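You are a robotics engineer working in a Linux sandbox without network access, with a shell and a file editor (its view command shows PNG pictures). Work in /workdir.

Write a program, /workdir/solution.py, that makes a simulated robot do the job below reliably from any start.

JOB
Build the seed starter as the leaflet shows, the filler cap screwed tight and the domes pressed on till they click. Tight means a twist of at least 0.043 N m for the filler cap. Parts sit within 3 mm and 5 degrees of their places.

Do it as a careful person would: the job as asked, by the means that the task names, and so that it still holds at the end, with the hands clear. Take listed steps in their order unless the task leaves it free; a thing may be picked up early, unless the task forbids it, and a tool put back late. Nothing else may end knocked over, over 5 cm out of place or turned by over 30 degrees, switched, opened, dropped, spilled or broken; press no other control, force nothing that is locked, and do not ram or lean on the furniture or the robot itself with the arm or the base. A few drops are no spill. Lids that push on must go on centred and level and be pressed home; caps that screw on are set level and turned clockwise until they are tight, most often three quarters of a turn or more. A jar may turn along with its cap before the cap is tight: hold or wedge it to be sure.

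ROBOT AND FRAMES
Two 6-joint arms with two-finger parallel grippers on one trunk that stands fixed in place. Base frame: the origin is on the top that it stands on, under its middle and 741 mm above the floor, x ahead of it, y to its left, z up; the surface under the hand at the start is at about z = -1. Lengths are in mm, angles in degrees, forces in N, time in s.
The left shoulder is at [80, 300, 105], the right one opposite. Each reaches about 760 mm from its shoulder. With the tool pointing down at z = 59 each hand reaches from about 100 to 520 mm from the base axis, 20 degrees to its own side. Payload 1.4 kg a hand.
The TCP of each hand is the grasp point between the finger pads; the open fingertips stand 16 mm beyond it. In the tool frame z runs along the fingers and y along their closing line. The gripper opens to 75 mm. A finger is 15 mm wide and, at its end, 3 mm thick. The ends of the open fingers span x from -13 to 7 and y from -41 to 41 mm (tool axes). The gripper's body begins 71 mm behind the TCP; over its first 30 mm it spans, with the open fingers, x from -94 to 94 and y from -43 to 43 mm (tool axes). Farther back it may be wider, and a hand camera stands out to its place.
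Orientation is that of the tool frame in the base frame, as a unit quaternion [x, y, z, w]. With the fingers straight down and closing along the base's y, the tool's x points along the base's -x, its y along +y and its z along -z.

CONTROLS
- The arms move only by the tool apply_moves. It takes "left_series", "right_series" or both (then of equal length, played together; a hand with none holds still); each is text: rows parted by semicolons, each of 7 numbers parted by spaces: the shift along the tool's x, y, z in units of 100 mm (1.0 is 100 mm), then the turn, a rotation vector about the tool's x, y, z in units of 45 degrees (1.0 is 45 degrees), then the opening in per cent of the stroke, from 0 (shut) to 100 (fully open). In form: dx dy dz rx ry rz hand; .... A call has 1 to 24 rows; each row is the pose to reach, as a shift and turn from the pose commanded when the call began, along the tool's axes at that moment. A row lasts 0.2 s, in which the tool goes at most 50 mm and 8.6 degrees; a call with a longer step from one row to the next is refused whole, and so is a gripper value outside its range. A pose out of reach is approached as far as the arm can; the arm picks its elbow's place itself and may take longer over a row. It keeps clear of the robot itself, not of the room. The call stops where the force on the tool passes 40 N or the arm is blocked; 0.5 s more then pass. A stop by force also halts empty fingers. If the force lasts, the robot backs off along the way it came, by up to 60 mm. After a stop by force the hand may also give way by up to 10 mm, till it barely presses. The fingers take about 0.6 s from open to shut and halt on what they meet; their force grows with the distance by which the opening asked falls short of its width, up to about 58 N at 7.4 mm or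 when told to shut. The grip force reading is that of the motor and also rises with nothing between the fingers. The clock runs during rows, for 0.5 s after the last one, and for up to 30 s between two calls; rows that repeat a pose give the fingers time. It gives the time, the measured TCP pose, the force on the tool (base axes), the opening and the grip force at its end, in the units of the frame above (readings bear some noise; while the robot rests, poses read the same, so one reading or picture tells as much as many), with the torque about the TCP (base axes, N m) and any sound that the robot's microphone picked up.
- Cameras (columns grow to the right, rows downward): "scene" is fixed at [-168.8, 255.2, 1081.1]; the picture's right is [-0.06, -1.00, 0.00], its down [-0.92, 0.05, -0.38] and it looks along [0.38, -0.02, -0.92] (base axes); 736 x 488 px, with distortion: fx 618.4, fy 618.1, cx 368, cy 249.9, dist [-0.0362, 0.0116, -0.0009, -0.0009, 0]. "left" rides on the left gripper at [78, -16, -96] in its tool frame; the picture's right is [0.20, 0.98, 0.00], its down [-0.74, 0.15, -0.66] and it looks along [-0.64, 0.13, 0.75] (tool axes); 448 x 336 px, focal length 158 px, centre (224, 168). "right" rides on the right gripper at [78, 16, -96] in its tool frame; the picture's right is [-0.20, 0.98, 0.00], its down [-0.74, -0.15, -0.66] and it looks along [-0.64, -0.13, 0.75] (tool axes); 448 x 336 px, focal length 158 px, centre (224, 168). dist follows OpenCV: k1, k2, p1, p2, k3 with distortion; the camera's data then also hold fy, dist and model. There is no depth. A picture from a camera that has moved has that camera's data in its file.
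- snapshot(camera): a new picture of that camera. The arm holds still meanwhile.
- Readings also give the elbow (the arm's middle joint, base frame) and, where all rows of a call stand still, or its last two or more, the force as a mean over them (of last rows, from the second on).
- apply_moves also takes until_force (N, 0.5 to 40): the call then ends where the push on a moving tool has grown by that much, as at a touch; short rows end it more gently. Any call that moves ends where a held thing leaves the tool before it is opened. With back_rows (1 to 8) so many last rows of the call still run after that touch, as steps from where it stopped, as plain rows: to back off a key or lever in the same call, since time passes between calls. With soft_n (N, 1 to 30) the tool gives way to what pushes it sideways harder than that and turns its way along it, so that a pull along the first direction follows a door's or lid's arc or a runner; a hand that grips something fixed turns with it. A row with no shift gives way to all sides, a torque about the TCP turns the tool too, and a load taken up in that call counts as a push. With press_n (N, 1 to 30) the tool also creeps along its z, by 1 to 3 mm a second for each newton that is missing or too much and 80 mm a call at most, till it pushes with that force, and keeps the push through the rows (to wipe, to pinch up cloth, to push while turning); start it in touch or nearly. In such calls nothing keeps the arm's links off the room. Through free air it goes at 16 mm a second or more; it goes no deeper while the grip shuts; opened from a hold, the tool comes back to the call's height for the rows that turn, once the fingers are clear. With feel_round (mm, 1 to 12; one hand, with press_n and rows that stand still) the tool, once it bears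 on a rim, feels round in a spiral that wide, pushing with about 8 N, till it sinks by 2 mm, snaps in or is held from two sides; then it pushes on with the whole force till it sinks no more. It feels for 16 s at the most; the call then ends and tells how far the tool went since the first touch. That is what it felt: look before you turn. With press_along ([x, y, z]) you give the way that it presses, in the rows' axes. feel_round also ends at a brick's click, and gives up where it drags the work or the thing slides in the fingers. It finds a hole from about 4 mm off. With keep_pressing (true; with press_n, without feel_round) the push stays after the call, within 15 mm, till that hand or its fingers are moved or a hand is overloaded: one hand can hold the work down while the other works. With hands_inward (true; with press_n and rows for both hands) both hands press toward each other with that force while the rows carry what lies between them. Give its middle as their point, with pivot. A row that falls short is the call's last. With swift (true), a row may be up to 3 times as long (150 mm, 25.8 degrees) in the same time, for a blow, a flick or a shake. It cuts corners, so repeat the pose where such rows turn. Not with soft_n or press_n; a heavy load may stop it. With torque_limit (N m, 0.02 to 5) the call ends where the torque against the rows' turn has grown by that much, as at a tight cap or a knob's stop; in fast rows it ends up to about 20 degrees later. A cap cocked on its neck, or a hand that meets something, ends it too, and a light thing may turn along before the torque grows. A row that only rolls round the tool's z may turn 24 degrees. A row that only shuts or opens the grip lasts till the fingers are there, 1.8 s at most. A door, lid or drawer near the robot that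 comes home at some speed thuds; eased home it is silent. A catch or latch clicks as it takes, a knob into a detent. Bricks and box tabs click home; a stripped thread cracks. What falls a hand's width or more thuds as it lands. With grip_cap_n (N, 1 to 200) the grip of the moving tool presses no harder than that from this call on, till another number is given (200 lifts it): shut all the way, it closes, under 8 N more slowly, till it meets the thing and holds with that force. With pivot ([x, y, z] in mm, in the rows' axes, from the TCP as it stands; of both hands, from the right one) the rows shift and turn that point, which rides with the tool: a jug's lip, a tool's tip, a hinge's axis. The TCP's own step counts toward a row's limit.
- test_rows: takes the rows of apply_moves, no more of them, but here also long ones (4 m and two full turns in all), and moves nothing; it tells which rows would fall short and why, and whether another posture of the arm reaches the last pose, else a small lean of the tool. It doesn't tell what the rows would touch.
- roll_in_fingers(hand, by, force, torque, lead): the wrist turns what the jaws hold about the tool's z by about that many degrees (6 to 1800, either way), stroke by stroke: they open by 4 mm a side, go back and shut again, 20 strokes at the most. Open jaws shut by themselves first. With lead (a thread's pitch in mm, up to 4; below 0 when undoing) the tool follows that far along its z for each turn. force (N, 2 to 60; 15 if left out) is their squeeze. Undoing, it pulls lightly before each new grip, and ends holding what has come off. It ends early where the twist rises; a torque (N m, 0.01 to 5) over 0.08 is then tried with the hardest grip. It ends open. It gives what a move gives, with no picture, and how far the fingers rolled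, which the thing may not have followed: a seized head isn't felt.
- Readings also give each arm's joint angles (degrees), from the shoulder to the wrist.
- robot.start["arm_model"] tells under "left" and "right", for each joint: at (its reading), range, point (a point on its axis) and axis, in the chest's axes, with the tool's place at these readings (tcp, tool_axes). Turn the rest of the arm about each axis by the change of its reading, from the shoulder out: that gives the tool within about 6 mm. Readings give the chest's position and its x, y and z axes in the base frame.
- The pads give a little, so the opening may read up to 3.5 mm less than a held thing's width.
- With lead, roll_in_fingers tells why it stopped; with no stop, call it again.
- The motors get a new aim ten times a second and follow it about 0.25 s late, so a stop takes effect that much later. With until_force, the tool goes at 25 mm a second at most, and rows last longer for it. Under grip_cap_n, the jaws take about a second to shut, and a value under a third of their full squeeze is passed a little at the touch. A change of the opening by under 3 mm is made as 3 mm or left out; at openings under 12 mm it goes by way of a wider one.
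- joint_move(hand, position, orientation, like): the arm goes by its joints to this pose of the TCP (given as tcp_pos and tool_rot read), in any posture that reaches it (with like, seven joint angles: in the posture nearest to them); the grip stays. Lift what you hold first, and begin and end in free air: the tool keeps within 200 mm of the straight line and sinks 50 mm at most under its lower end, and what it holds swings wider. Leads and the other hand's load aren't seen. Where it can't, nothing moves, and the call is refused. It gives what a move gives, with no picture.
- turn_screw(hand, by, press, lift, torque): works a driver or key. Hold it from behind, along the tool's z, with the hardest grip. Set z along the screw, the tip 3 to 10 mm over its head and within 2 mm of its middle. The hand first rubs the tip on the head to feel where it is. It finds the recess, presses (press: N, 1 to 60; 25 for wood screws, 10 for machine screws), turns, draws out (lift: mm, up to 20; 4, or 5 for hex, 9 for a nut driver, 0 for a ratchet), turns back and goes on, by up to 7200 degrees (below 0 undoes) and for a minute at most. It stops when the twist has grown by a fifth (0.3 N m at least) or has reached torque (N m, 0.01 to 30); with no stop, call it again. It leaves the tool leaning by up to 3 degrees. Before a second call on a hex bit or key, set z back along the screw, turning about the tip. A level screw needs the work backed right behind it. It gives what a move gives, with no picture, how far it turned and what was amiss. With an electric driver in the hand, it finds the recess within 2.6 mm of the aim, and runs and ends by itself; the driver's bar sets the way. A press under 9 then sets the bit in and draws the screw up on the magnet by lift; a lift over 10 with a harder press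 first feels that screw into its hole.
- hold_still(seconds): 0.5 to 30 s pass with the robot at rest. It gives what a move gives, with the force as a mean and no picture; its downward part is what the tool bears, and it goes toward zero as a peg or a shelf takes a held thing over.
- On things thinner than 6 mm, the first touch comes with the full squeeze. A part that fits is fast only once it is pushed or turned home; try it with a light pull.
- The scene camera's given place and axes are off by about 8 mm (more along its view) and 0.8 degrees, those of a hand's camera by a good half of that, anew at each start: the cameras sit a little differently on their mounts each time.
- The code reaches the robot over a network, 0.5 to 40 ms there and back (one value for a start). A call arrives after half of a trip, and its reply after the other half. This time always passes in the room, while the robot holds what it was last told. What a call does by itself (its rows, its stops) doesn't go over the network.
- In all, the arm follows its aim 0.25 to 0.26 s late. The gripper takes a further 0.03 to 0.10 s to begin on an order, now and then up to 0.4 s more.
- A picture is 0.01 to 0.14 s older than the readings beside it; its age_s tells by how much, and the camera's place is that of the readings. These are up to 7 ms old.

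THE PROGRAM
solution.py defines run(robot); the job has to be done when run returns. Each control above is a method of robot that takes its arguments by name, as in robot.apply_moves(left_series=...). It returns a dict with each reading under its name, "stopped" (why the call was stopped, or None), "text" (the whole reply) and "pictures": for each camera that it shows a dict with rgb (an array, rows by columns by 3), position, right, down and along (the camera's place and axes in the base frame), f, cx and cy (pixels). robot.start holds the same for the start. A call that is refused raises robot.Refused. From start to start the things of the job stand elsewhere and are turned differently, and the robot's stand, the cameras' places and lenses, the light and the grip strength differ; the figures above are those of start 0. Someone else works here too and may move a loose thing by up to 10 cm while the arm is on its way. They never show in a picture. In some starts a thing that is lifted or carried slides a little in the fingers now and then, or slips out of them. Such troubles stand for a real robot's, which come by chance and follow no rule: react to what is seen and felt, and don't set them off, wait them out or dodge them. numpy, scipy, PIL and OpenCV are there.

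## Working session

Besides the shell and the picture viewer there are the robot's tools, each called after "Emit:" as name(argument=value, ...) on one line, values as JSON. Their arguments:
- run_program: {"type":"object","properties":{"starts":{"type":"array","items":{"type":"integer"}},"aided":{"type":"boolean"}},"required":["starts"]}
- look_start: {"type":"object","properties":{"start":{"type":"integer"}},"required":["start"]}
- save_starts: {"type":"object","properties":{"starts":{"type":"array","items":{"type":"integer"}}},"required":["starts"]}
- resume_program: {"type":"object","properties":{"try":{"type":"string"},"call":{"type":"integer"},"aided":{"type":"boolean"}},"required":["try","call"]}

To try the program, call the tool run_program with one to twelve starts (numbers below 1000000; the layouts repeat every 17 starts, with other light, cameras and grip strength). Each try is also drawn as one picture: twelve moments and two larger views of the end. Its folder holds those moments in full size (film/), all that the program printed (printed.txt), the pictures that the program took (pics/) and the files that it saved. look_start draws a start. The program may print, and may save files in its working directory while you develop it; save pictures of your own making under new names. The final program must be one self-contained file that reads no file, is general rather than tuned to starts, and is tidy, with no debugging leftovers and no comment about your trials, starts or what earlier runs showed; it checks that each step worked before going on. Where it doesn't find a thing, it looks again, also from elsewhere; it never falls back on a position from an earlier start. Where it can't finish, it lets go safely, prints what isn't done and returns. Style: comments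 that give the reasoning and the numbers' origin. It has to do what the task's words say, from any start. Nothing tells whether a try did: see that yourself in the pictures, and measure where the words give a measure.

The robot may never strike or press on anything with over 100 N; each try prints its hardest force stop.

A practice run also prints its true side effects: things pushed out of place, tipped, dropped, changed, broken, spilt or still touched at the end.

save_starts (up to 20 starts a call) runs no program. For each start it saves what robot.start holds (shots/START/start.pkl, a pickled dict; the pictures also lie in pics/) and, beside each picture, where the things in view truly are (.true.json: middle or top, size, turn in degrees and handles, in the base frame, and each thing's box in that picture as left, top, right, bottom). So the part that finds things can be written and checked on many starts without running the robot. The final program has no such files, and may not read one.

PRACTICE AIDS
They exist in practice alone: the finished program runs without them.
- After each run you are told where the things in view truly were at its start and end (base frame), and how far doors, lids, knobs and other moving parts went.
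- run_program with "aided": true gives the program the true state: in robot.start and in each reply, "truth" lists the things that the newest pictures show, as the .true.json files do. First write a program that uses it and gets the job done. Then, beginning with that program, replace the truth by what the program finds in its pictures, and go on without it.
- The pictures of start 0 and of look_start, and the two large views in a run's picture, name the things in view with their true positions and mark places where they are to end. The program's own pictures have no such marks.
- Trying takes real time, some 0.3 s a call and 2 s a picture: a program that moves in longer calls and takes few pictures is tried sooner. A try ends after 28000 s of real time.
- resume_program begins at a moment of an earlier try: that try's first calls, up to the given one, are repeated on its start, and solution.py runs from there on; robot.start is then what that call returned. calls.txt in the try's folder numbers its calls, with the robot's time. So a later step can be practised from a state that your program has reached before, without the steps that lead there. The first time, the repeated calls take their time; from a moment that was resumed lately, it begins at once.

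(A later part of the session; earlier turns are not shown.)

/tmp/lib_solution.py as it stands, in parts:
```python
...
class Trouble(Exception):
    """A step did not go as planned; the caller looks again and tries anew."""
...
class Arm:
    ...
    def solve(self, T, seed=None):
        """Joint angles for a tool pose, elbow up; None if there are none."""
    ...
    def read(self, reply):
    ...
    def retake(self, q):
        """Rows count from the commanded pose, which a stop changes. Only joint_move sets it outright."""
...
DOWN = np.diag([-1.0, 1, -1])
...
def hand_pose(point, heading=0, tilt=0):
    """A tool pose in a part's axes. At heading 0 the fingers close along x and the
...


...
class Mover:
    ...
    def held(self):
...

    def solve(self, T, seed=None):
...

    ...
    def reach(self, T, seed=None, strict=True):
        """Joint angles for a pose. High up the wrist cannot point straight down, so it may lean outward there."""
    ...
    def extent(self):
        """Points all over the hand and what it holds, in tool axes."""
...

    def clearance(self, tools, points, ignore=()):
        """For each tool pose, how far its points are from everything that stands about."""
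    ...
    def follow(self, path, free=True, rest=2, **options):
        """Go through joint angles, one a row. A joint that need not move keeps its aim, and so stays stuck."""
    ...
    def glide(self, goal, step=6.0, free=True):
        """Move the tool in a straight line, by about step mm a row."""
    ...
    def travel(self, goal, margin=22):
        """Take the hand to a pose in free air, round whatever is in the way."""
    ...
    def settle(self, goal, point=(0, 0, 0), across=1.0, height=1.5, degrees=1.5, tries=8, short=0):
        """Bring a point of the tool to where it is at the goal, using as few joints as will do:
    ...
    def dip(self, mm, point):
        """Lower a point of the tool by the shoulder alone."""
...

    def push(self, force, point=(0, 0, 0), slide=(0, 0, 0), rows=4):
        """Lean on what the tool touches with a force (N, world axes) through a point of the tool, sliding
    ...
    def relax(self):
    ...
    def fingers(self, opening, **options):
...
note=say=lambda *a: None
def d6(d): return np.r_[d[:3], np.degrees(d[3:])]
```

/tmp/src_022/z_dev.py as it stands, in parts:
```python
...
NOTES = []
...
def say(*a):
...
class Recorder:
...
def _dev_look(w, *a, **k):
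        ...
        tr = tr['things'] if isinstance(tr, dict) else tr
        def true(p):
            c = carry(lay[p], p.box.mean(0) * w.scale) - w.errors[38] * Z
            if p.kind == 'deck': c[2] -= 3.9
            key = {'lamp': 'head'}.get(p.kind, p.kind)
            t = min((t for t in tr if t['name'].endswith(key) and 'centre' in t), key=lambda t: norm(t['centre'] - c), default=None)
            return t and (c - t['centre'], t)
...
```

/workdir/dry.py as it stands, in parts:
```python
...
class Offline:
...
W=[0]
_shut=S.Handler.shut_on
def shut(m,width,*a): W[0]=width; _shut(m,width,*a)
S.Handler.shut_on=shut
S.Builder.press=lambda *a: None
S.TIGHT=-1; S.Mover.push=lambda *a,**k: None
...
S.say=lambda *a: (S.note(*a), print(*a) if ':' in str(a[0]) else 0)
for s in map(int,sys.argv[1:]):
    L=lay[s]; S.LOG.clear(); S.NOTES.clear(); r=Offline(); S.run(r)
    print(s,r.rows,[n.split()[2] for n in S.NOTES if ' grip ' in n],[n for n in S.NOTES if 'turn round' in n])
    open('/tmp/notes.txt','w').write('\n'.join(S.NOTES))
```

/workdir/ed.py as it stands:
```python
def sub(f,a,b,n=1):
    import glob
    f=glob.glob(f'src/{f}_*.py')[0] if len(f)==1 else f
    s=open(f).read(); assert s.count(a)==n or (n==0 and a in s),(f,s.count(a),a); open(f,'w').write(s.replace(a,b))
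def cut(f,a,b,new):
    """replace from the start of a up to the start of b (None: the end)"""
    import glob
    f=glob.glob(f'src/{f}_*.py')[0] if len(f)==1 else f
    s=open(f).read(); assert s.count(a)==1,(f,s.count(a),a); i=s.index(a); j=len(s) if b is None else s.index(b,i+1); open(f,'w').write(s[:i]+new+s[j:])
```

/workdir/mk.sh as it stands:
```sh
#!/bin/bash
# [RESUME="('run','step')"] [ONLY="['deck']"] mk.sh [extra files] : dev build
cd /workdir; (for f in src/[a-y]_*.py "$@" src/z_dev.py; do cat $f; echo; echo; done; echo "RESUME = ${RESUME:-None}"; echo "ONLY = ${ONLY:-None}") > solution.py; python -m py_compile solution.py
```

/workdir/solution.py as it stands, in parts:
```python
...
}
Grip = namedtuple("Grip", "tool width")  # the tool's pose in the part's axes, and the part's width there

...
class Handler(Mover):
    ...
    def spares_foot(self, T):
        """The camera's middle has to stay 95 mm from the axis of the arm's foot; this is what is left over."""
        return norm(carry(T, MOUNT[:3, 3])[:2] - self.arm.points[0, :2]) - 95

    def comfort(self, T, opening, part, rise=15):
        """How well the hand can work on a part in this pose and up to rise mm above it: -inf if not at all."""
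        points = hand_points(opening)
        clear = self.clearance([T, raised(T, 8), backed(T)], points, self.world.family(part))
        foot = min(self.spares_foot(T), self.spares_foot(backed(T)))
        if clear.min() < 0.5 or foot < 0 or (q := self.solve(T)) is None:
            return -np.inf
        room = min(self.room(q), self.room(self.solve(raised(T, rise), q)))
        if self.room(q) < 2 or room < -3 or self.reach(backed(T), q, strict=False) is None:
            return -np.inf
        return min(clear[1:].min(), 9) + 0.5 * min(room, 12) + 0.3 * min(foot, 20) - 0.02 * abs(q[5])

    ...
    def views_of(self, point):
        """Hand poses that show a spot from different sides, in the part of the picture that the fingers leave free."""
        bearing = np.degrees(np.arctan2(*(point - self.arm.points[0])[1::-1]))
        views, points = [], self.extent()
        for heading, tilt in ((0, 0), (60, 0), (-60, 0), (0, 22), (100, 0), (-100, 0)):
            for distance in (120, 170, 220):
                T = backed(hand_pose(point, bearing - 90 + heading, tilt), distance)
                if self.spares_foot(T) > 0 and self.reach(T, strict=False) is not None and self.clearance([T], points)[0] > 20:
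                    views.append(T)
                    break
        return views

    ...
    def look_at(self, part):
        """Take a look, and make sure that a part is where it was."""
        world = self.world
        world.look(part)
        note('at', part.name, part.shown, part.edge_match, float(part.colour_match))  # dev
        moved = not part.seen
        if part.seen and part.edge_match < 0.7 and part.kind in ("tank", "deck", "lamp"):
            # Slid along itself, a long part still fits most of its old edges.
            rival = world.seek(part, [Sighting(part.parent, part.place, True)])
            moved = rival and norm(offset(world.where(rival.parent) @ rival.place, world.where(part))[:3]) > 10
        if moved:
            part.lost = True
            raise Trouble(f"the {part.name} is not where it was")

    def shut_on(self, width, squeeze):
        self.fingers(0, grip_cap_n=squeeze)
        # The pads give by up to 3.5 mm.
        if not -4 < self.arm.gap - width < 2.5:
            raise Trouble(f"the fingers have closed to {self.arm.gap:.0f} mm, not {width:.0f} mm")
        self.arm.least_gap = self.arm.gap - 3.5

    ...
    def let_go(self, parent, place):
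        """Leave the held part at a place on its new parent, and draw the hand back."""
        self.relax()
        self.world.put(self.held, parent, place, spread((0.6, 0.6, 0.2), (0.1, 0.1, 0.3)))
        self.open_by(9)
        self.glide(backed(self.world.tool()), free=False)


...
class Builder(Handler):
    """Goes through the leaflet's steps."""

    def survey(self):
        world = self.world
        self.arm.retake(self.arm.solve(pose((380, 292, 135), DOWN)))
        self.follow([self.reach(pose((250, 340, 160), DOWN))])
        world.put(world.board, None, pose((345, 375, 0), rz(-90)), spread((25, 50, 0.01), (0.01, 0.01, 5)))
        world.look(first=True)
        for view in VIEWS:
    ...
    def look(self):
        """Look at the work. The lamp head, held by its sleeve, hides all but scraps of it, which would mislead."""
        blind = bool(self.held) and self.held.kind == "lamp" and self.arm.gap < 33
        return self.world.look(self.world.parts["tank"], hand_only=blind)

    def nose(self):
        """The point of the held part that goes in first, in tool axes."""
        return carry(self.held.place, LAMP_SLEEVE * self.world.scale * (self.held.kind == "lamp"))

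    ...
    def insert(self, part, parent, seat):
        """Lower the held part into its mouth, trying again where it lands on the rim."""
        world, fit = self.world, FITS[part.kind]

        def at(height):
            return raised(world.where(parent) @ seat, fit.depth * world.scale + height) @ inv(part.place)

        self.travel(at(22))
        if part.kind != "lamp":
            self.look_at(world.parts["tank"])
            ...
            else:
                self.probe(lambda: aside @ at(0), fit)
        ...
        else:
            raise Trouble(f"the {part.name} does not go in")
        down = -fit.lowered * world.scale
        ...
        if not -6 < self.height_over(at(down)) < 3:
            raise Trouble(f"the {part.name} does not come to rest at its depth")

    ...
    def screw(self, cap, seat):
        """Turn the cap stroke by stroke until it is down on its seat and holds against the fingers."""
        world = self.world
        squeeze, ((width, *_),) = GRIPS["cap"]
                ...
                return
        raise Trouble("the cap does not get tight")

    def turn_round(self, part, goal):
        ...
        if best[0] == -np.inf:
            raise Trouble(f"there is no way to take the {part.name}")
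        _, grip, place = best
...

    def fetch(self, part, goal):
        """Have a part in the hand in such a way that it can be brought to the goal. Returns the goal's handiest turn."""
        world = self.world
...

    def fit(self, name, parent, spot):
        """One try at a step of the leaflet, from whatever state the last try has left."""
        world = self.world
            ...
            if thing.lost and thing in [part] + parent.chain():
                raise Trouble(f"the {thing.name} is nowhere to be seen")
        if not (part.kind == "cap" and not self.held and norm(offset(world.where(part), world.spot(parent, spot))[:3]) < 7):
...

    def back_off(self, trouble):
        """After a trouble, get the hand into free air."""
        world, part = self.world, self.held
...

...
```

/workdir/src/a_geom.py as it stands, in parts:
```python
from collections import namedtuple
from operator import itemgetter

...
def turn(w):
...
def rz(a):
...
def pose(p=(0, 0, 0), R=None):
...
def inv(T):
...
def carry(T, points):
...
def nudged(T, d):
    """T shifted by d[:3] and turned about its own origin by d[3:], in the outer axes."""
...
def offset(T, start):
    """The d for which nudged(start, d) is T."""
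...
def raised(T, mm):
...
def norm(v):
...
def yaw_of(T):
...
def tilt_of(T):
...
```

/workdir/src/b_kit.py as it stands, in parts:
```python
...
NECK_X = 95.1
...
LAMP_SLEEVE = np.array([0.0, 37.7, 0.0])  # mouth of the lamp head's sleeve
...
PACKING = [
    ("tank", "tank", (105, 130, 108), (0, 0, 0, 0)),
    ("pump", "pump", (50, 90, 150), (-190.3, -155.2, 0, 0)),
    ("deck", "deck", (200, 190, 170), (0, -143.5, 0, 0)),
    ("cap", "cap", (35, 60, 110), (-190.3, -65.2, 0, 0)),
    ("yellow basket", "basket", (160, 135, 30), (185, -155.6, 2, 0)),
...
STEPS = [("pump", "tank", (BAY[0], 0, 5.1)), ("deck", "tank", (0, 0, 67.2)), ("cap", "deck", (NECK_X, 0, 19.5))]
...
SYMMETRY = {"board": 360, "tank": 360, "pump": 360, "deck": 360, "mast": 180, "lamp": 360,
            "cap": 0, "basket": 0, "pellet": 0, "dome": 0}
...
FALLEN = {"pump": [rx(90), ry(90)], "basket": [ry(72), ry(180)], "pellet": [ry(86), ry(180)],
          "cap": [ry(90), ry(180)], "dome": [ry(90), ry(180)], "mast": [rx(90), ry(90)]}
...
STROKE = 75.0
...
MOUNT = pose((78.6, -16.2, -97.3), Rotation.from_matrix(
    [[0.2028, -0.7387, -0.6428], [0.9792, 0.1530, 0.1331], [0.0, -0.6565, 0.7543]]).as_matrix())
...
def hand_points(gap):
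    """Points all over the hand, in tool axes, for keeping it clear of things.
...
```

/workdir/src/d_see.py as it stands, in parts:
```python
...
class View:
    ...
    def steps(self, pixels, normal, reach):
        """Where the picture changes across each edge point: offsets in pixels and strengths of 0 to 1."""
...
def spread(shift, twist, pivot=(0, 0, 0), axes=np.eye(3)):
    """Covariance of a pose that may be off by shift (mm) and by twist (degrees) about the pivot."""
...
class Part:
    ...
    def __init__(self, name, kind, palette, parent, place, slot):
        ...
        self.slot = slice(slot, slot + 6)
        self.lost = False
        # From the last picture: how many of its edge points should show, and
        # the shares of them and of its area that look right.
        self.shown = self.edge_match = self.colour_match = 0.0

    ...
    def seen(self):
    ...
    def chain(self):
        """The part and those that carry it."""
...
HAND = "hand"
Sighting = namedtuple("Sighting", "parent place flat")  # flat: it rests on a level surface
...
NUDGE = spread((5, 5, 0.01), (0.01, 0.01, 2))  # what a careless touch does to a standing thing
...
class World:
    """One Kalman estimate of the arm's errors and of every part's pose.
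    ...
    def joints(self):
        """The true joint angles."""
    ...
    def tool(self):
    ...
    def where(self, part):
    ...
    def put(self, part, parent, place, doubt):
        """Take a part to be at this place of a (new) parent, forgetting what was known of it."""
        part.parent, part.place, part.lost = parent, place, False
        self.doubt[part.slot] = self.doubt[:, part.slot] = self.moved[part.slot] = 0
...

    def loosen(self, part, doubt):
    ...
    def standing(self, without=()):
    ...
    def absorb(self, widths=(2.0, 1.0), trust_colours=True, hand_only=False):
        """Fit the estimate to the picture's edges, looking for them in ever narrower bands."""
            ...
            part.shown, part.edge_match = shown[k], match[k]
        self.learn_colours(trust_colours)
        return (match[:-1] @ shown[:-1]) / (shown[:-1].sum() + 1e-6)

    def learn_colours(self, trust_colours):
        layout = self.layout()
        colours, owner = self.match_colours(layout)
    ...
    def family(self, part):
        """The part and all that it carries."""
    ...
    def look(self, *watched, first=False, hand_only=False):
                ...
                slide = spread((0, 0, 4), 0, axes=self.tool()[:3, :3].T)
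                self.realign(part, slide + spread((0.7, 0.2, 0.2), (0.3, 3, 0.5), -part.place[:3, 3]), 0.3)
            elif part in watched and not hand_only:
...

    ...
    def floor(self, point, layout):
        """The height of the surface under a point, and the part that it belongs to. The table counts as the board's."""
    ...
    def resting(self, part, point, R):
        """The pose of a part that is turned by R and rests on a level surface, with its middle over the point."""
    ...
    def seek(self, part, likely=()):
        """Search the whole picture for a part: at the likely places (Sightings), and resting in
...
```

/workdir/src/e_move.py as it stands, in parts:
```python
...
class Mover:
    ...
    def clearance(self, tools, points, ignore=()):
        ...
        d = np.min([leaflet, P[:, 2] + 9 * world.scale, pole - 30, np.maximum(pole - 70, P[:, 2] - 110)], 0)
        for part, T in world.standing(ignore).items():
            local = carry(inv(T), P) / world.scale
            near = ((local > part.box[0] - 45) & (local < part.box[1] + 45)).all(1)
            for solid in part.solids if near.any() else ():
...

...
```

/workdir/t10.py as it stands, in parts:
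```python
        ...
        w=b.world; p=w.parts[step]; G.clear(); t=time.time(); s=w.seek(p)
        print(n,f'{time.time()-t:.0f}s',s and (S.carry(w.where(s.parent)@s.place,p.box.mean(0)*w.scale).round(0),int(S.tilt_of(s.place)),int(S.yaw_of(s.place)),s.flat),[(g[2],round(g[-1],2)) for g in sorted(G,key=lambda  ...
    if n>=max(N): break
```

```bash
cd /workdir && cat > src/f_hand.py <<'E'
# ---------------------------------------------------------------- taking and setting

ANY_WAY = range(-180, 180, 15)
FINGERTIP = 16.3  # mm beyond the TCP
STANDOFF = 40.0  # the hand comes and goes along its fingers, over this distance

# The squeeze (N) for each kind of part: light for peat and thin plastic, hard for what is held far from its middle.
SQUEEZE = {"pump": 25, "deck": 45, "cap": 12, "basket": 12, "pellet": 5, "dome": 16, "mast": 50, "lamp": 50}
# The ways to take a part, best first: its width there, the spot for the
# fingertips, headings and tilts. Tall parts need a tilt, as the wrist cannot
# point straight down so high up. The deck is held by the web between two holes.
GRIPS = {
    "pump": [(12.8, (0, 0, 38), ANY_WAY, (0, 10, 20))],
    "deck": [(24, (x, 0, 7), (0, 180), (0, 8, -8, 16)) for x in (5, -57)],
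    "cap": [(35, (0, 0, 3), ANY_WAY, (0,))],
    "basket": [(50, (0, 0, 42), ANY_WAY, (0, 10, 20))],
    "pellet": [(28.3, (0, 0, 44), ANY_WAY, (10, 20, 0, 30))],
    "dome": [(49, (0, 0, 6), ANY_WAY, (0, 10, 20))],
    "mast": [(20, (0, 0, 130), (0, 180), (28, 34))],
    "lamp": [(29, LAMP_SLEEVE + 4 * Z, (0,), (38,))],
}
# Grips that serve to turn a part round or to stand it up; here the fingers
# aim at the spot. A quarter turn is shared about evenly between the hand's
# tilts before and after it, which keeps the camera and the gripper off the board.
FROM_THE_SIDE = (52, -46, 90, -90, 138)
SPARE_GRIPS = {
    "pump": [(12.8, (0, 0, 48), ANY_WAY, FROM_THE_SIDE)],
    "deck": [(26, (NECK_X, 0, 22), ANY_WAY, (0, 15, -15))],
    "cap": [(35, (0, 0, 10), ANY_WAY, FROM_THE_SIDE)],
    "basket": [(50, (0, 0, 44), ANY_WAY, FROM_THE_SIDE)],
    "pellet": [(28.3, (0, 0, 44), ANY_WAY, FROM_THE_SIDE)],
    "dome": [(49, (0, 0, 12), ANY_WAY, FROM_THE_SIDE)],
    "mast": [(20, (0, 0, 146), (0, 180), (45, 55, 90, -90)), (12, (0, 0, 146), (-90, 90), (45, 55, 90, -90))],
    "lamp": [(38.6, (x, -29.6, 11), (-90, 90), (0, 12)) for x in (-32, 32)] + [(29, LAMP_SLEEVE + 16 * Z, (0, 180), (0, 25))],
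}
Grip = namedtuple("Grip", "tool width")  # the tool's pose in the part's axes, and the part's width there


def backed(T, mm=STANDOFF):
    return T @ pose(-mm * Z)


class Handler(Mover):
    """Finds parts, chooses grips, takes parts and sets them down."""

    def __init__(self, robot):
        super().__init__(robot)
        self.comforts = {}  # remembered during one choice

    def spares_foot(self, T):
        """The camera's middle has to stay 95 mm from the axis of the arm's foot; this is what is left over."""
        return norm(carry(T, MOUNT[:3, 3])[:2] - self.arm.points[0, :2]) - 95

    def comfort(self, T, opening, part, rise=15):
        """How well the hand can work on a part in this pose and up to rise mm above it: -inf if not at all."""
        key = (*T.round(2).ravel(), opening)
        if key not in self.comforts:
            self.comforts[key] = -np.inf
            clear = self.clearance([T, raised(T, 8), backed(T)], hand_points(opening), self.world.family(part))
            foot = min(self.spares_foot(T), self.spares_foot(backed(T)))
            if clear.min() > 0.5 and foot > 0 and self.room(q := self.solve(T)) > 2:
                room = min(self.room(q), self.room(self.solve(raised(T, rise), q)))
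                if room > -3 and self.reach(backed(T), q, strict=False) is not None:
                    self.comforts[key] = min(*clear[1:], 9) + 0.5 * min(room, 12) + 0.3 * min(foot, 20) - 0.02 * abs(q[5])
        return self.comforts[key]

    def best_turn(self, part, goal, grip):
        """Of the turns that leave a part looking the same at its goal, the handiest: its comfort and the goal so turned."""
        turned = [goal @ pose(R=rz(angle)) for angle in range(0, 360, SYMMETRY[part.kind] or 15)]
        return max([(self.comfort(T @ grip.tool, grip.width + 8, part, 5), T) for T in turned], key=first_item)

    def grips(self, part, spare):
        """The grips for a part, each after what it costs for not being the first choice."""
        scale = self.world.scale
        for table in (GRIPS, SPARE_GRIPS)[:1 + spare]:
            for i, (width, spot, headings, tilts) in enumerate(table[part.kind]):
                for (k, tilt), heading in product(enumerate(tilts), headings):
                    T = hand_pose(np.array(spot) * scale, heading, tilt)
                    if table is GRIPS:
                        yield 3 * i + k, Grip(raised(T, FINGERTIP), width * scale)
                    else:
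                        yield from ((i + k + depth - 7, Grip(backed(T, depth), width * scale)) for depth in (8, 13))

    def best_grip(self, part, source, goal, spare=False):
        """The grip that best takes a part from the source to the goal (None if none does), after its merit."""
        best = -np.inf, None
        for cost, grip in self.grips(part, spare):
            merit = self.comfort(source @ grip.tool, grip.width + 14, part) - cost
            if merit > -np.inf:
                best = max(best, (merit + self.best_turn(part, goal, grip)[0], grip), key=first_item)
        return best

    def free_spots(self, part, turns):
        """Poses on the board, with any of the turns, in which a part has room all round."""
        world = self.world
        step = 40 if norm(part.box[1, :2]) > 50 else 80
        spots = [world.where(world.board) @ world.resting(part, np.array((x, y, 0)) * world.scale, R)
                 for x, y, R in product(range(-250, 120, step), range(-160, 0, 3 * step // 4), turns)]
        return [T for T in spots if self.clearance([raised(T, 15)], part.points * world.scale, [part])[0] > 14]

    def views_of(self, point):
        """Hand poses that show a spot from different sides, in the part of the picture that the fingers leave free."""
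        bearing = np.degrees(np.arctan2(*(point - self.arm.points[0])[1::-1]))
        views, points = [], self.extent()
        for heading, tilt in ((0, 0), (60, 0), (-60, 0), (0, 22), (100, 0), (-100, 0)):
            for distance in (120, 170, 220):
                T = backed(hand_pose(point, bearing - 90 + heading, tilt), distance)
                if self.spares_foot(T) > 0 and self.reach(T, strict=False) is not None and self.clearance([T], points)[0] > 20:
                    views.append(T)
                    break
        return views

    def find(self, part):
        """Look for a part where it was last, then round about, until two views agree on how it lies."""
        world = self.world
        likely = [Sighting(part.parent, part.place, False)]
        likely += [Sighting(world.board, pose(np.array(spot[:3]) * world.scale, rz(spot[3])), True)
                   for _, kind, _, spot in PACKING if kind == part.kind]
        likely += [Sighting(world.parts[parent], pose(np.array(seat) * world.scale), False) for name, parent, seat in STEPS
                   if world.parts[name].kind == part.kind]
        last = world.spot(part, part.box.mean(0))[:3, 3] * (1, 1, 0)
        spots = [last + way for way in (0, -130 * X, 140 * Y, -140 * Y, 110 * X)]
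        spots += [world.spot(world.board, (x, -70, 0))[:3, 3] for x in (-220, 0, 220)]
        part.lost = True
        if not self.held:
            self.arm.opening = STROKE
        sighted = []
        for spot in spots:
            spot[2] = world.floor(spot + 120 * Z, world.standing())[0]
            views, latest = self.views_of(spot)[:2], []
            for _ in range(5):
                if not views:
                    break
                self.travel(views.pop(0))
                world.look()
                sighting = world.seek(part, likely + latest)
                if sighting is None:
                    continue
                T, eye = world.where(sighting.parent) @ sighting.place, world.view.camera[:3, 3]
                marks = carry(T, (part.box.mean(0) + [0 * Z, 30 * Z]) * world.scale)
                note('sighted', sighting.parent.name, marks[0], int(tilt_of(sighting.place)), int(yaw_of(sighting.place)), sighting.flat)  # dev
                if any(norm(marks - earlier).max() < 7 and norm(eye - other_eye) > 30 for earlier, other_eye in sighted):
                    slack = spread((2, 2, 0.3), (0.3, 0.3, 2)) if sighting.flat else spread(2, 3)
                    world.put(part, sighting.parent, sighting.place, slack)
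                    world.absorb()
                    return
                sighted.append((marks, eye))
                latest = [sighting]
                views = [T for T in self.views_of(marks[0]) if norm(carry(T, MOUNT[:3, 3]) - eye) > 40][:1] + views

    def look_at(self, part):
        """Take a look, and make sure that a part is where it was, going by what shows best of it and all it carries."""
        world = self.world
        world.look(part)
        witness = max(world.family(part), key=lambda p: p.shown)
        note('at', witness.name, witness.shown, witness.edge_match, float(witness.colour_match))  # dev
        moved = not witness.seen
        if part.seen and witness.edge_match < 0.65 and part.parent is world.board and part.kind in ("tank", "deck", "lamp"):
            # Slid along itself, a long part still fits most of its old edges.
            rival = world.seek(part, [Sighting(part.parent, part.place, True)])
            moved = rival and norm(offset(world.where(rival.parent) @ rival.place, world.where(part))[:3]) > 10
        if moved:
            part.lost = True
            raise Trouble(f"the {part.name} is not where it was")

    def shut_on(self, part, width):
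        self.fingers(0, grip_cap_n=SQUEEZE[part.kind])
        # The pads give by up to 3.5 mm.
        if not -4.5 < self.arm.gap - width < 2.5:
            raise Trouble(f"the fingers have closed to {self.arm.gap:.0f} mm, not {width:.0f} mm")
        self.arm.least_gap = self.arm.gap - 5

    def open_by(self, mm):
        self.arm.least_gap = -np.inf
        self.fingers(self.arm.gap + mm)

    def take(self, part, grip):
        """Grip a part, lift it free and see how it sits in the hand."""
        world = self.world
        self.arm.opening = grip.width + 14
        self.travel(backed(world.where(part) @ grip.tool))
        self.look_at(part)
        self.glide(backed(world.where(part) @ grip.tool, 20))
        self.look_at(part)
        self.settle(backed(world.where(part) @ grip.tool, 20), across=2, height=3, degrees=2, tries=2)
        self.glide(world.where(part) @ grip.tool, free=False)
        self.settle(world.where(part) @ grip.tool, across=1.2, height=1.5, tries=3)
        place = inv(world.tool()) @ world.where(part)
        self.shut_on(part, grip.width)
        # The closing fingers centre the part between them.
        place[1, 3] -= carry(place, grip.tool[:3, 3])[1]
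        world.put(part, HAND, place, spread((1.2, 0.3, 0.5), (0.3, 0.4, 1.5), -place[:3, 3]))
        # The baskets' rack and the mast's holder are up to 42 mm deep.
        self.glide(raised(world.tool(), 52 if part.kind in ("basket", "mast") else 28), free=False)
        world.look()

    def let_go(self, parent, place):
        """Leave the held part at a place on its new parent, and draw the hand back."""
        self.relax()
        self.world.put(self.held, parent, place, spread((0.6, 0.6, 0.2), (0.1, 0.1, 0.3)))
        self.open_by(9)
        self.glide(backed(self.world.tool()), free=False)

    def own_grip(self):
        return Grip(inv(self.held.place), self.arm.gap)

    def set_down(self, spots=()):
        """Set the held part down at the handiest of some poses on the board; by default, upright on any free spot."""
        world, part = self.world, self.held
        self.comforts.clear()
        spots = spots or self.free_spots(part, [rz(0), rz(35)])
        spot = max([self.best_turn(part, T, self.own_grip()) for T in spots], key=first_item)[1]
        self.travel(raised(spot, 15) @ inv(part.place))
        world.look()
        self.glide(raised(spot, -3) @ inv(part.place), step=4, free=False)
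        landed = nudged(spot, offset(world.where(part), spot) * (1, 1, 0, 0, 0, 1))
        self.let_go(world.board, inv(world.where(world.board)) @ landed)

    def grip_for(self, part, source, goal):
        """The grip for fitting a part, after its merit. The mast cannot be stood up first, so any grip has to do."""
        best = self.best_grip(part, source, goal)
        return self.best_grip(part, source, goal, True) if part.kind == "mast" and not best[1] else best

    def turn_round(self, part, goal):
        """Move a part to a free spot, turned so that it can be taken the way its goal needs. If it
        has fallen over and cannot be stood up from there, lay it down so that it can."""
        upright = [rz(a) for a in (-15, 0, 10, 35)] if part.kind in ("deck", "lamp") else [rz(0)] * (part.kind != "mast")
        lying = [rz(a) @ R for a in range(0, 360, 45) for R in FALLEN.get(part.kind, []) if tilt_of(R) < 120]
        best = (-np.inf,)
        for turns in (upright, lying):
            for spot in self.free_spots(part, turns):
                if turns is upright or part.kind == "mast":
                    onward = self.grip_for(part, spot, goal)[0]
                else:
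                    onward = self.best_grip(part, spot, pose(spot[:3, 3] * (1, 1, 0), rz(yaw_of(spot))), True)[0]
                if onward > best[0] + 0.3:
                    merit, grip = self.best_grip(part, self.world.where(part), spot, True)
                    best = max(best, (min(merit + 5, onward), grip, spot), key=first_item)
            if best[0] > -np.inf:
                note('turn round', best[0], best[2][:2, 3], yaw_of(best[2]), tilt_of(best[2]), best[1].tool[:3, 3], 180 - tilt_of(best[1].tool))  # dev
                self.take(part, best[1])
                return self.set_down([best[2]])
        raise Trouble(f"there is no way to take the {part.name}")

    def fetch(self, part, goal):
        """Have a part in the hand in such a way that it can be brought to the goal. Returns the goal's handiest turn."""
        for _ in range(4):
            self.comforts.clear()
            if self.held:
                return self.best_turn(part, goal, self.own_grip())[1]
            merit, grip = self.grip_for(part, self.world.where(part), goal)
            if grip:
                note('grip', merit, self.solve(self.world.where(part) @ grip.tool))  # dev
                self.take(part, grip)
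                note('in hand', d6(offset(inv(part.place), grip.tool)), self.arm.gap)  # dev
            else:
                self.turn_round(part, goal)
        raise Trouble(f"the {part.name} does not stay as it is set down")
E
cat > /tmp/e.py <<'E'
from ed import *
sub('a','from operator','from itertools import product\nfrom operator')
sub('e','''        for part, T in world.standing(ignore).items():
            local = carry(inv(T), P) / world.scale
''','''        for part in world.parts.values():  # one that is lost may well be near where it was
            if part.in_hand or part in ignore:
                continue
            local = carry(inv(world.where(part)), P) / world.scale
''')
sub('d','''        self.lost = False
        # From the last''','''        self.lost = False
        self.missed = 0  # pictures in a row that should have shown it and did not
        # From the last''')
sub('d','part.parent, part.place, part.lost = parent, place, False','part.parent, part.place, part.lost, part.missed = parent, place, False, 0')
sub('d','''        self.learn_colours(trust_colours)
        return''','''        self.learn_colours(trust_colours)
        for part in layout:
            absent = part.shown > 25 and part.edge_match < 0.45 and part.colour_match < 0.3
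            part.missed = 0 if part.seen else part.missed + absent
        return''')
sub('d','spread((0.7, 0.2, 0.2), (0.3, 3, 0.5), -part.place[:3, 3]), 0.3)','spread((2, 0.2, 0.2), (0.3, 3, 0.5), -part.place[:3, 3]), 0.3)')
sub('z',"        def true(p):\n","        def true(p):\n            if p not in lay: return None\n")
E
PYTHONPATH=. python /tmp/e.py
cat > src/g_job.py <<'E'
# ---------------------------------------------------------------- the job

HOVER = 7.0  # mm over a mouth while aiming: corrections with a run-up dip by up to 5 mm
PROBE = 5.0  # mm by which a part is first let into its mouth; if it lands on the rim, that is under 10 N
# For each kind: how far over its seat it enters the mouth, how far in it is
# let go or pressed on, and the play (mm and degrees of turn) within which it is aimed.
Fit = namedtuple("Fit", "depth lowered play twist")
FITS = {
    "pump": Fit(7.9, 7.9, 0.6, 1.0),
    "deck": Fit(7.8, 7.8, 0.5, 0.25),
    "cap": Fit(12.7, 8.3, 0.5, 5),
    "basket": Fit(40.4, 40.4, 2.0, 5),
    "pellet": Fit(51.4, 41, 1.5, 5),
    "dome": Fit(6.3, 2.7, 0.5, 5),
    "mast": Fit(43.1, 43.1, 1.2, 1.2),
    "lamp": Fit(24, 24, 1.2, 1.2),
}
# Where a part is tried next if it has landed on the rim, in mm along the line
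# of sight, along which the camera judges worst, and across it.
RETRIES = [(0, 0), (0, 0), (0.8, 0), (-0.8, 0), (0, 0.6), (0, -0.6), (1.7, 0), (-1.7, 0)]
# How a part that has jammed half way is rocked, in degrees about the tank's x and y.
ROCKING = [(0, 0), (-3, 0), (3, 0), (0, 2.5), (0, -2.5), (-5, 0), (0, 0)]
# Where the TCP goes for a first picture of the whole kit, and where next if that shows too little.
OUTLOOKS = [(250, 340, 160), (230, 420, 170), (230, 250, 170)]
# Views that between them show the whole board: the hand's spot on it, heading and tilt.
VIEWS = [((0, -100, 140), 70, 0), ((130, -90, 125), 10, 20), ((190, -90, 110), -70, 0),
         ((40, -90, 120), -90, 0), ((-130, -110, 115), -30, 15), ((-200, -110, 105), 50, 0)]
# Rise of the wrist's torque (N m) that shows a tight cap: the 0.043 asked for,
# and more than the 0.04 by which the joints' friction wavers.
TIGHT = 0.1
TRIES = 6  # at each step


class Builder(Handler):
    """Goes through the leaflet's steps."""

    def survey(self):
        """Find the board, then look over it from all sides. That places the parts and calibrates arm and camera."""
        self.arm.retake(self.arm.solve(raised(self.arm.tool(self.arm.q), 20)))
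        for outlook in OUTLOOKS:
            self.world = world = World(self.arm)
            self.follow([self.reach(pose(outlook, DOWN))])
            # The board lies crosswise within this arm's reach; the search covers all that is left to chance by that.
            world.put(world.board, None, pose((345, 375, 0), rz(-90)), spread((25, 50, 0.01), (0.01, 0.01, 5)))
            if world.look(first=True) > 0.7:
                break
        else:
            raise Trouble("the kit is nowhere to be seen")
        for view in VIEWS:
            self.travel(world.where(world.board) @ hand_pose(*view), 30)
            world.look()

    def look(self):
        """Look at the work. The lamp head, held by its sleeve, hides all but scraps of it, which would mislead."""
        return self.world.look(self.world.parts["tank"], hand_only=self.held is self.world.parts["lamp"])

    def nose(self):
        """The point of the held part that goes in first, in tool axes."""
        return carry(self.held.place, LAMP_SLEEVE * self.world.scale * (self.held.kind == "lamp"))

    def nose_off(self, goal):
        """How far the held part's nose is from where it would be at a tool pose."""
        return carry(self.world.tool(), self.nose()) - carry(goal, self.nose())

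    def leaning(self, goal, degrees, pivot=(0, 0, 0), shift=(0, 0, 0)):
        """A tool pose, leant about a point (from the held part's nose) and shifted, all in the tank's axes."""
        axes = self.world.where(self.world.parts["tank"])[:3, :3]
        about = pose(carry(goal, self.nose()) + axes @ pivot, axes)
        return about @ pose(shift, turn(np.radians([*degrees, 0]))) @ inv(about) @ goal

    def probe(self, goal, fit):
        """Aim the held part from just over a mouth, then let it down. goal gives the tool's pose as last seen."""
        self.glide(raised(goal(), HOVER))
        for _ in range(2 if fit.play < 1 else 1):
            self.look()
            self.settle(goal(), self.nose(), fit.play, 2.5, (1.5, 1.5, fit.twist), short=HOVER)
        self.dip(self.nose_off(goal())[2] + PROBE, self.nose())

    def hook(self, goal, fit):
        """Start a square end where the mouth cannot be seen closely enough: leant so that
        one corner leads, it lands 4 mm to the safe side, slides till it catches and straightens up."""
        axes = self.world.where(self.world.parts["tank"])[:3, :3]
        side = 1 if self.held.kind == "lamp" else -1  # the sleeve goes over its mate, the mast into it
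        corner, lean = side * np.array([10.3, 6.3, 0]) * self.world.scale, side * np.array([-12, 8])
        # The mast's top gives by some millimetres, as the mast is loose in its socket.
        give = np.array([-1, -2, 0]) * (side > 0)

        def tell(what):  # dev
            c = carry(inv(goal()), carry(goal(), self.nose()) + axes @ corner)  # dev
            note(what, axes.T @ (carry(self.world.tool(), c) - carry(goal(), c)), axes.T @ d6(offset(self.world.tool(), goal()))[3:], self.arm.force)  # dev

        self.probe(lambda: self.leaning(goal(), lean, corner, (4, 3.5, -2) + give / 2), fit)
        tell('touch')  # dev
        slide = (axes @ (give - 3.5) - self.nose_off(goal())) * (1, 1, 0)
        self.push(axes @ (-1, -1, -1.5), self.nose(), slide, rows=8)
        tell('slid')  # dev
        self.glide(self.leaning(goal(), lean / 2, corner, (-1, -1, -10) + give), step=3, free=False)
        tell('half')  # dev
        self.glide(raised(goal(), -12), step=3, free=False)
        tell('upright')  # dev

    def work_in(self, goal, rocking):
        """Lean on the held part, rocking it if need be, till it is at the goal. 6 N cannot tip the tank."""
        for k, degrees in enumerate(rocking):
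            if k:
                lead = max(self.nose_off(goal)[2] - 8, -2)
                self.glide(self.leaning(goal, degrees, shift=lead * Z), step=3, free=False)
            self.push(-6 * Z, self.nose())
            note('pushed', self.nose_off(goal)[2], self.arm.force)  # dev
            if self.nose_off(goal)[2] < 2.5:
                break
        if any(degrees):
            self.glide(raised(goal, -3), step=3, free=False)

    def insert(self, part, parent, seat):
        """Lower the held part into its mouth, trying again where it lands on the rim."""
        world, fit = self.world, FITS[part.kind]
        square = part.kind in ("mast", "lamp")

        def at(height):
            return raised(world.where(parent) @ seat, fit.depth * world.scale + height) @ inv(part.place)

        self.travel(at(22))
        if part.kind != "lamp":
            self.look_at(world.parts["tank"])
        for along, across in RETRIES:
            sideways = world.tool()[:3, 1]
            aside = pose((along * np.cross(sideways, Z) + across * sideways) * (2 if square else 1))
            (self.hook if square else self.probe)(lambda: aside @ at(0), fit)
            self.look()
            note('probe', self.nose_off(at(0))[2], self.arm.force)  # dev
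            if self.nose_off(at(0))[2] < 2.3 - min(PROBE, fit.lowered):  # 2.3 mm is what the arm's give may account for
                break
            self.dip(-HOVER, self.nose())
        else:
            raise Trouble(f"the {part.name} does not go in")
        down = at(-fit.lowered * world.scale)
        if fit.lowered > 15:
            self.glide(raised(down, -1), step=4, free=False)
        if self.nose_off(down)[2] > -1 and not square:
            self.dip(self.nose_off(down)[2] + 3, self.nose())
        note('lowered', self.nose_off(down)[2], self.arm.force)  # dev
        if square or self.nose_off(down)[2] > 1.5:
            self.work_in(down, ROCKING if square else ROCKING[:1])
        if not -6 < self.nose_off(down)[2] < 3:
            raise Trouble(f"the {part.name} does not come to rest at its depth")

    def press(self, point, most):
        """Push down through a point of the tool, harder and harder. Returns whether there has been a click."""
        for force in range(10, most + 1, 5):
            if "snap" not in self.arm.sounds:
                self.push(-force * Z, point)
                note('press', force, self.arm.force)  # dev
        return "snap" in self.arm.sounds

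    def click_on(self, dome, basket, seat):
        """Press the held dome home. The fingers may land on the basket first; then press on its top instead."""
        world, tip = self.world, np.array([4, 0, FINGERTIP])
        if self.press(self.nose(), 25):
            return self.let_go(basket, seat)
        self.let_go(basket, raised(seat, FITS["dome"].depth - FITS["dome"].lowered))
        self.fingers(0)
        self.look_at(dome)
        top = pose(world.spot(dome, dome.box[1] * Z)[:3, 3], world.tool()[:3, :3]) @ pose(-tip)
        self.glide(raised(top, HOVER))
        self.settle(top, tip, 1.5, 2.5, 3, short=HOVER)
        self.dip(HOVER + 3, tip)
        if not self.press(tip, 35):
            raise Trouble(f"the {dome.name} has not clicked")
        world.put(dome, basket, seat, spread(0.3, 0.1))
        self.glide(backed(world.tool(), 20), free=False)
        self.open_by(60)

    def swing(self, cap, hold, degrees, sink=0):
        """Turn the hand about the cap's axis, clockwise from above, and return its pose.
        hold is the tool's pose on the cap, but for that turn."""
        axis, q, path = self.world.where(cap), self.world.joints(), []
        now = yaw_of(inv(axis) @ self.world.tool() @ inv(hold))
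        for t in np.linspace(0, 1, 2 + int(abs(degrees) / 6))[1:]:
            q = self.reach(axis @ pose(-t * sink * Z, rz(now - t * degrees)) @ hold, q)
            path.append(q)
        self.follow(path, free=False)
        return axis @ pose(R=rz(now - degrees)) @ hold

    def screw(self, cap, deck, seat):
        """Turn the cap stroke by stroke until it is down on its seat and holds against the fingers.
        The wrist rolls from 70 to about -75 degrees in each stroke, well inside its range."""
        world = self.world
        width, hold, twists = 2 * cap.box[1, 0] * world.scale, hand_pose(16 * Z) @ pose(2 * X), []
        if self.held:
            own_hold = inv(cap.place)
            world.put(cap, deck, raised(seat, FITS["cap"].depth - FITS["cap"].lowered), spread((0.3, 0.3, 1), 0.1))
            self.swing(cap, own_hold, self.arm.q[5] + 90, 2)
            self.relax()
            self.open_by(12)
        else:
            height = (world.where(cap) - world.where(deck) @ seat)[2, 3]
            world.put(cap, deck, raised(seat, height), spread((0.3, 0.3, 1), 0.1))
            self.arm.opening = width + 12
            self.travel(backed(world.where(cap) @ hold))
            self.look()
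            self.glide(world.where(cap) @ hold)
        for _ in range(10):
            self.swing(cap, hold, self.arm.q[5] - 70)
            self.look()
            self.settle(self.swing(cap, hold, 4), across=1.0, height=2, degrees=(1.5, 1.5, 5), tries=5)
            self.shut_on(cap, width)
            stiff = False
            while self.arm.q[5] > -60 and not stiff:
                self.swing(cap, hold, 35, 1)
                twists.append(self.arm.moment[2])
                stiff = twists[-1] - min(np.median(twists), 0.09) > TIGHT  # turning freely, the wrist reads up to 0.09
                note('turn', self.arm.q[5], (inv(world.tool()) @ world.where(cap))[:3, 3], self.arm.force, self.arm.moment * 100, self.arm.gap)  # dev
            self.relax()
            self.open_by(12)
            world.loosen(cap, spread((0.01, 0.01, 1.5), 0.01))
            self.look_at(cap)
            height = cap.place[2, 3] - seat[2, 3]
            note('cap', cap.place[:3, 3] / world.scale, tilt_of(cap.place), stiff)  # dev
            if stiff and height < 1:
                return self.glide(backed(world.tool()), free=False)
        raise Trouble("the cap does not get tight")

    def off_seat(self, part, parent, seat):
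        """How far a part's middle is from where it belongs, in mm."""
        middle = part.box.mean(0) * self.world.scale
        return norm(carry(self.world.where(part), middle) - carry(self.world.where(parent) @ seat, middle))

    def fit(self, name, parent, spot):
        """One try at a step of the leaflet, from whatever state the last try has left."""
        world = self.world
        part, parent = world.parts[name], world.parts[parent]
        fit, seat = FITS[part.kind], pose(np.array(spot) * world.scale)
        for thing in world.parts.values():
            needed = thing in [part] + parent.chain()
            if thing.lost and needed or not thing.lost and thing.missed > 1 and thing.parent is world.board:
                self.find(thing)
            if thing.lost and needed:
                raise Trouble(f"the {thing.name} is nowhere to be seen")
        # A cap on its neck only needs turning; a dome is not on unless it has clicked.
        near = {"cap": 7, "dome": 3 * ("snap" in self.arm.sounds)}.get(part.kind, 3)
        if self.held or self.off_seat(part, parent, seat) >= near:
            goal = raised(world.where(parent) @ seat, (fit.depth - fit.lowered) * world.scale + 2)
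            turned = seat @ inv(goal) @ self.fetch(part, goal)
            self.arm.sounds = ""
            self.insert(part, parent, turned)
            if part.kind == "dome":
                self.click_on(part, parent, turned)
            elif part.kind != "cap":
                self.let_go(parent, turned)
        if part.kind == "cap":
            return self.screw(part, parent, seat)
        self.look_at(part)
        say(name, part.edge_match, float(part.colour_match), part.place[:3, 3] - seat[:3, 3], int(tilt_of(part.place)), self.off_seat(part, parent, seat))  # dev
        if self.off_seat(part, parent, seat) > 3:
            raise Trouble(f"the {part.name} does not sit in its place")

    def back_off(self, trouble, put_down):
        """After a trouble, get the hand into free air."""
        world, part = self.world, self.held
        if part and isinstance(trouble, Slipped):
            T = inv(world.where(world.board)) @ world.where(part)
            world.put(part, world.board, pose(T[:3, 3] * (1, 1, 0), rz(yaw_of(T))), NUDGE)
            part.lost = True
        if self.held:
            self.glide(raised(world.tool(), FITS[part.kind].depth + 10), free=False)
            if put_down:
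                self.set_down()
        else:
            self.open_by(10)
            self.glide(backed(world.tool()), free=False)

    def recover(self, trouble, put_down):
        """Back off; that may meet with a trouble of its own."""
        for _ in range(3):
            try:
                return self.back_off(trouble, put_down)
            except Trouble as further:
                note('further', further)  # dev
                trouble = further

    def do(self, name, *seat):
        """Try a step until it is done, and return whether it is. After every second failure the part
        is set down and taken anew; the mast only after the last, as it hardly stands by itself."""
        self.arm.sounds = ""
        for attempt in range(1, TRIES + 1):
            try:
                self.fit(name, *seat)
                return True
            except Trouble as trouble:
                print(f"{name}: {trouble}")
                note(f"{name}: {trouble}")  # dev
                self.recover(trouble, attempt % (TRIES if name == "mast" else 2) == 0)
        return False

    def withdraw(self):
        """Take the hand to the side of the board that leaves it more room."""
        sides = [self.world.where(self.world.board) @ hand_pose((x, -110, 150)) for x in (-260, 260)]
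        self.travel(sides[self.clearance(sides, self.extent()).argmax()])


def run(robot):
    builder = Builder(robot)
    left = list(STEPS)
    try:
        builder.survey()
        while left and builder.do(*left[0]):
            left.pop(0)
        builder.withdraw()
    except Trouble as trouble:
        print(trouble)
    print("Not fitted: " + ", ".join(step[0] for step in left) if left else "The seed starter is built.")
E
./mk.sh; python - <<'E'
import re
s=open('/workdir/dry.py').read()
s=s.replace("def shut(m,width,*a): W[0]=width; _shut(m,width,*a)","def shut(m,p,width): W[0]=width; _shut(m,p,width)")
s=s.replace("S.Builder.press=lambda *a: None","S.Builder.press=lambda *a: True")
s=s.replace("for s in map(int,sys.argv[1:]):","for s in map(int,sys.argv[1:] if __name__=='__main__' else []):")
open('/workdir/dry.py','w').write(s)
E
nproc; (python dry.py 0 1 2 3 4 5 6 7 8 > /tmp/d1 2>&1 & python dry.py 9 10 11 12 13 14 15 16 > /tmp/d2 2>&1; wait); cat /tmp/d1 /tmp/d2 | grep -v 'calls\|is built' | sed -E "s/\.[0-9]+'//g; s/[' ]+/ /g; s/,//g" | cut -c1-250
```

```text
2
0 1968 [ 40 35 41 41 41 40 41 41 41 39 40 40 41 41] [ [171] turn round 41.02 [238.1 450.2] -59.11 0.00 [-30.6 -28.3 18.5] 0]
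1 2030 [ 40 41 40 39 40 41 41 41 41 37 39 40 40 40] [ [175] turn round 40.50 [194.3 664.5] -52.22 0.00 [ 32.9 -28.9 18.6] 12]
2 2038 [ 40 40 41 39 41 41 41 41 41 38 39 40 40 40] [ [176] turn round 40.58 [170. 667.5] -50.66 0.00 [ 33.7 -29.6 18.8] 12]
3 2035 [ 40 40 41 40 40 41 41 41 41 39 40 40 40 40] [ [174] turn round 40.36 [155.7 658.4] -47.96 0.00 [-28.7 -28.1 18.3] 12]
4 1999 [ 40 39 39 40 40 40 41 41 41 38 39 39 41 41] [ [173] turn round 41.19 [274.2 460.7] -61.13 0.00 [-30.2 -29.5 18.8] 12]
5 2018 [ 40 35 41 40 41 40 41 41 41 40 40 41 40 40] [ [178] turn round 40.76 [251.1 617.6] -50.02 0.00 [-30.6 -28.3 18.5] 0]
6 1976 [ 40 37 41 41 41 40 41 41 41 40 40 41 41 40] [ [173] turn round 40.88 [229.7 467.7] -55.85 0.00 [-30. -27.7 18.3] 0]
7 2052 [ 40 37 41 40 41 41 41 41 41 38 39 40 40 40] [ [179] turn round 40.87 [286.6 636.6] -53.72 0.00 [-30.2 -29.5 18.8] 12]
8 2012 [ 40 35 41 41 41 40 41 41 41 38 40 41 41 41] [ [178] turn round 41.03 [326.8 568.7] -59.33 0.00 [-31.4 -29.1 18.8] 0]
9 1965 [ 40 32 41 41 41 40 41 41 41 40 40 41 41 40] [ [173] turn round 40.89 [297.9 568.5] -54.10 0.00 [-29.8 -27.6 18.3] 0]
10 1971 [ 40 22 41 41 41 40 41 41 41 40 40 41 41 40] [ [176] turn round 40.86 [295.7 566.2] -55.17 0.00 [-29.9 -27.6 18.3] 0]
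11 2037 [ 40 37 41 40 41 41 41 41 41 38 39 40 40 40] [ [176] turn round 40.53 [155.4 647.7] -48.76 0.00 [-29.7 -29. 18.6] 12]
12 2013 [ 40 41 41 39 40 41 41 41 41 38 39 40 40 40] [ [175] turn round 40.32 [180.4 658.7] -51.62 0.00 [-28.6 -28. 18.2] 12]
13 2014 [ 40 37 41 39 41 41 41 41 41 38 39 40 40 40] [ [174] turn round 40.56 [173.6 647.7] -51.63 0.00 [-29.9 -29.2 18.7] 12]
14 2026 [ 40 36 41 41 41 40 41 41 41 38 40 41 41 40] [ [180] turn round 40.96 [321.1 578.6] -59.30 0.00 [-31.3 -29. 18.8] 0]
15 2000 [ 40 38 40 41 41 40 41 41 41 38 39 39 41 41] [ [174] turn round 41.05 [245. 467.2] -57.17 0.00 [-29.3 -28.6 18.5] 12]
16 2027 [ 40 40 41 40 41 41 41 41 41 38 39 40 40 40] [ [175] turn round 40.65 [192.1 646.4] -52.27 0.00 [-30.1 -29.4 18.8] 12]
```

```bash
cd /workdir && cat > /tmp/e.py <<'E'
from ed import *
sub('f','(0, 8, -8, 16)','(0, 8, 16)')
cut('f','        world = self.world\n        step = 40','\n    def views_of','''        world, spots = self.world, []
        step = 40 if norm(part.box[1, :2]) > 50 else 80
        points = part.points * world.scale
        for x, y, R in product(range(-250, 120, step), range(-160, 0, 3 * step // 4), turns):
            place = world.resting(part, np.array((x, y, 0)) * world.scale, R)
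            overhang = world.board.solids[0].distance(carry(place, points) * (1, 1, 0) / world.scale).max()
            spot = world.where(world.board) @ place
            if overhang < 25 and self.clearance([raised(spot, 15)], points, [part])[0] > 14:
                spots.append(spot)
        return spots
''')
E
PYTHONPATH=. python /tmp/e.py; ./mk.sh; cat > dry2.py <<'E'
"""planner on fallen parts"""
from dry import *
import itertools
rng=np.random.default_rng(int(sys.argv[1]))
import dry
for name in sys.argv[2:]:
  for trial in range(4):
    dry.L=lay[rng.integers(17)]; S.NOTES.clear(); r=Offline(); S.BASE=0; b=S.Builder(r); w=b.world; b.survey()
    for st in S.STEPS:
        if st[0]==name: break
        w.put(w.parts[st[0]],w.parts[st[1]],S.pose(np.array(st[2])*w.scale),S.NUDGE)
    p=w.parts[name]; F=S.FALLEN[p.kind]; k=0 if trial<3 else 1; yaw=rng.uniform(-180,180); xy=(rng.uniform(-100,100),rng.uniform(-170,-110) if name!='mast' else -160)
    w.put(p,w.board,w.resting(p,np.r_[xy,0],S.rz(yaw)@F[k]),S.NUDGE); t=time.time()
    S.TRIES=1; ok=b.do(*st)
    print(name,k,int(yaw),np.round(xy),ok,f'{time.time()-t:.0f}s',[' '.join(n.split()[1:]) for n in S.NOTES if 'turn round' in n or ' grip ' in n],flush=True)
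E
(python dry2.py 1 'pellet 1' pump cap > /tmp/d1 2>&1 & python dry2.py 2 mast 'purple basket' 'dome 1' > /tmp/d2 2>&1; wait); cat /tmp/d1 /tmp/d2 | sed -E "s/\.[0-9]*//g; s/[' ]+/ /g; s/,//g" | cut -c1-220
```

```text
pellet 1 0 162 [ -71 -113] True 1s [ grip 41 [ 36 0 117 52 90 1] ]
pellet 1 0 -67 [ -15 -120] True 1s [ grip 41 [ 36 0 117 52 90 1] ]
pellet 1 0 17 [ -94 -125] True 1s [ grip 41 [ 32 6 110 52 89 -3] ]
pellet 1 1 13 [ -34 -123] True 1s [ grip 41 [ 29 0 118 51 89 -1] ]
pump 0 -16 [ -73 -146] True 1s [ grip 40 [-68 23 91 65 90 -4 ] ]
pump 0 -106 [ -48 -125] True 1s [ grip 40 [-68 9 109 61 90 -18] ]
pump 0 -5 [ 96 -112] True 1s [ grip 40 [-65 25 88 66 90 -2] ]
pump 1 80 [ 8 -153] True 1s [ grip 40 [-42 13 105 61 90 -48] ]
cap 0 169 [ 3 -163] True 1s [ grip 41 [-57 34 82 63 90 20] ]
cap 0 44 [ 55 -133] True 1s [ grip 40 [-58 35 81 63 90 20] ]
cap 0 -165 [ 6 -142] True 1s [ grip 40 [-57 31 86 61 90 21] ]
cap 1 -157 [ 28 -119] True 1s [ grip 40 [-45 25 96 58 90 27] ]
mast 0 -72 [ 63 -160] True 0s [ grip 41 [-35 15 81 60 72 -36] ]
mast 0 -146 [ 20 -160] True 0s [ grip 41 [-30 25 69 62 73 -32] ]
mast 0 -112 [ -89 -160] True 0s [ grip 40 [-46 25 68 65 71 -39] ]
mast 1 -81 [ 31 -160] True 0s [ grip 40 [-48 27 66 65 70 -41] ]
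purple basket 0 -125 [ -13 -130] True 1s [ grip 41 [ 54 -2 120 61 90 -0] ]
purple basket 0 -27 [ 27 -112] True 1s [ grip 41 [ 56 5 113 61 90 -3 ] ]
purple basket 0 -39 [ -63 -149] True 1s [ grip 41 [ 61 2 115 61 90 -2] ]
purple basket 1 3 [ 78 -123] True 1s [ grip 41 [ 44 -2 121 61 90 -9] ]
dome 1 0 152 [ -6 -128] True 1s [ grip 40 [ 18 26 94 58 90 -54 ] ]
dome 1 0 -141 [ -79 -158] True 1s [ grip 40 [ 22 18 105 56 90 -47] ]
dome 1 0 64 [ 70 -131] True 1s [ grip 40 [ 23 20 102 57 90 -50] ]
dome 1 1 -33 [ 3 -134] True 1s [ grip 40 [ 28 28 90 61 90 -48] ]
```

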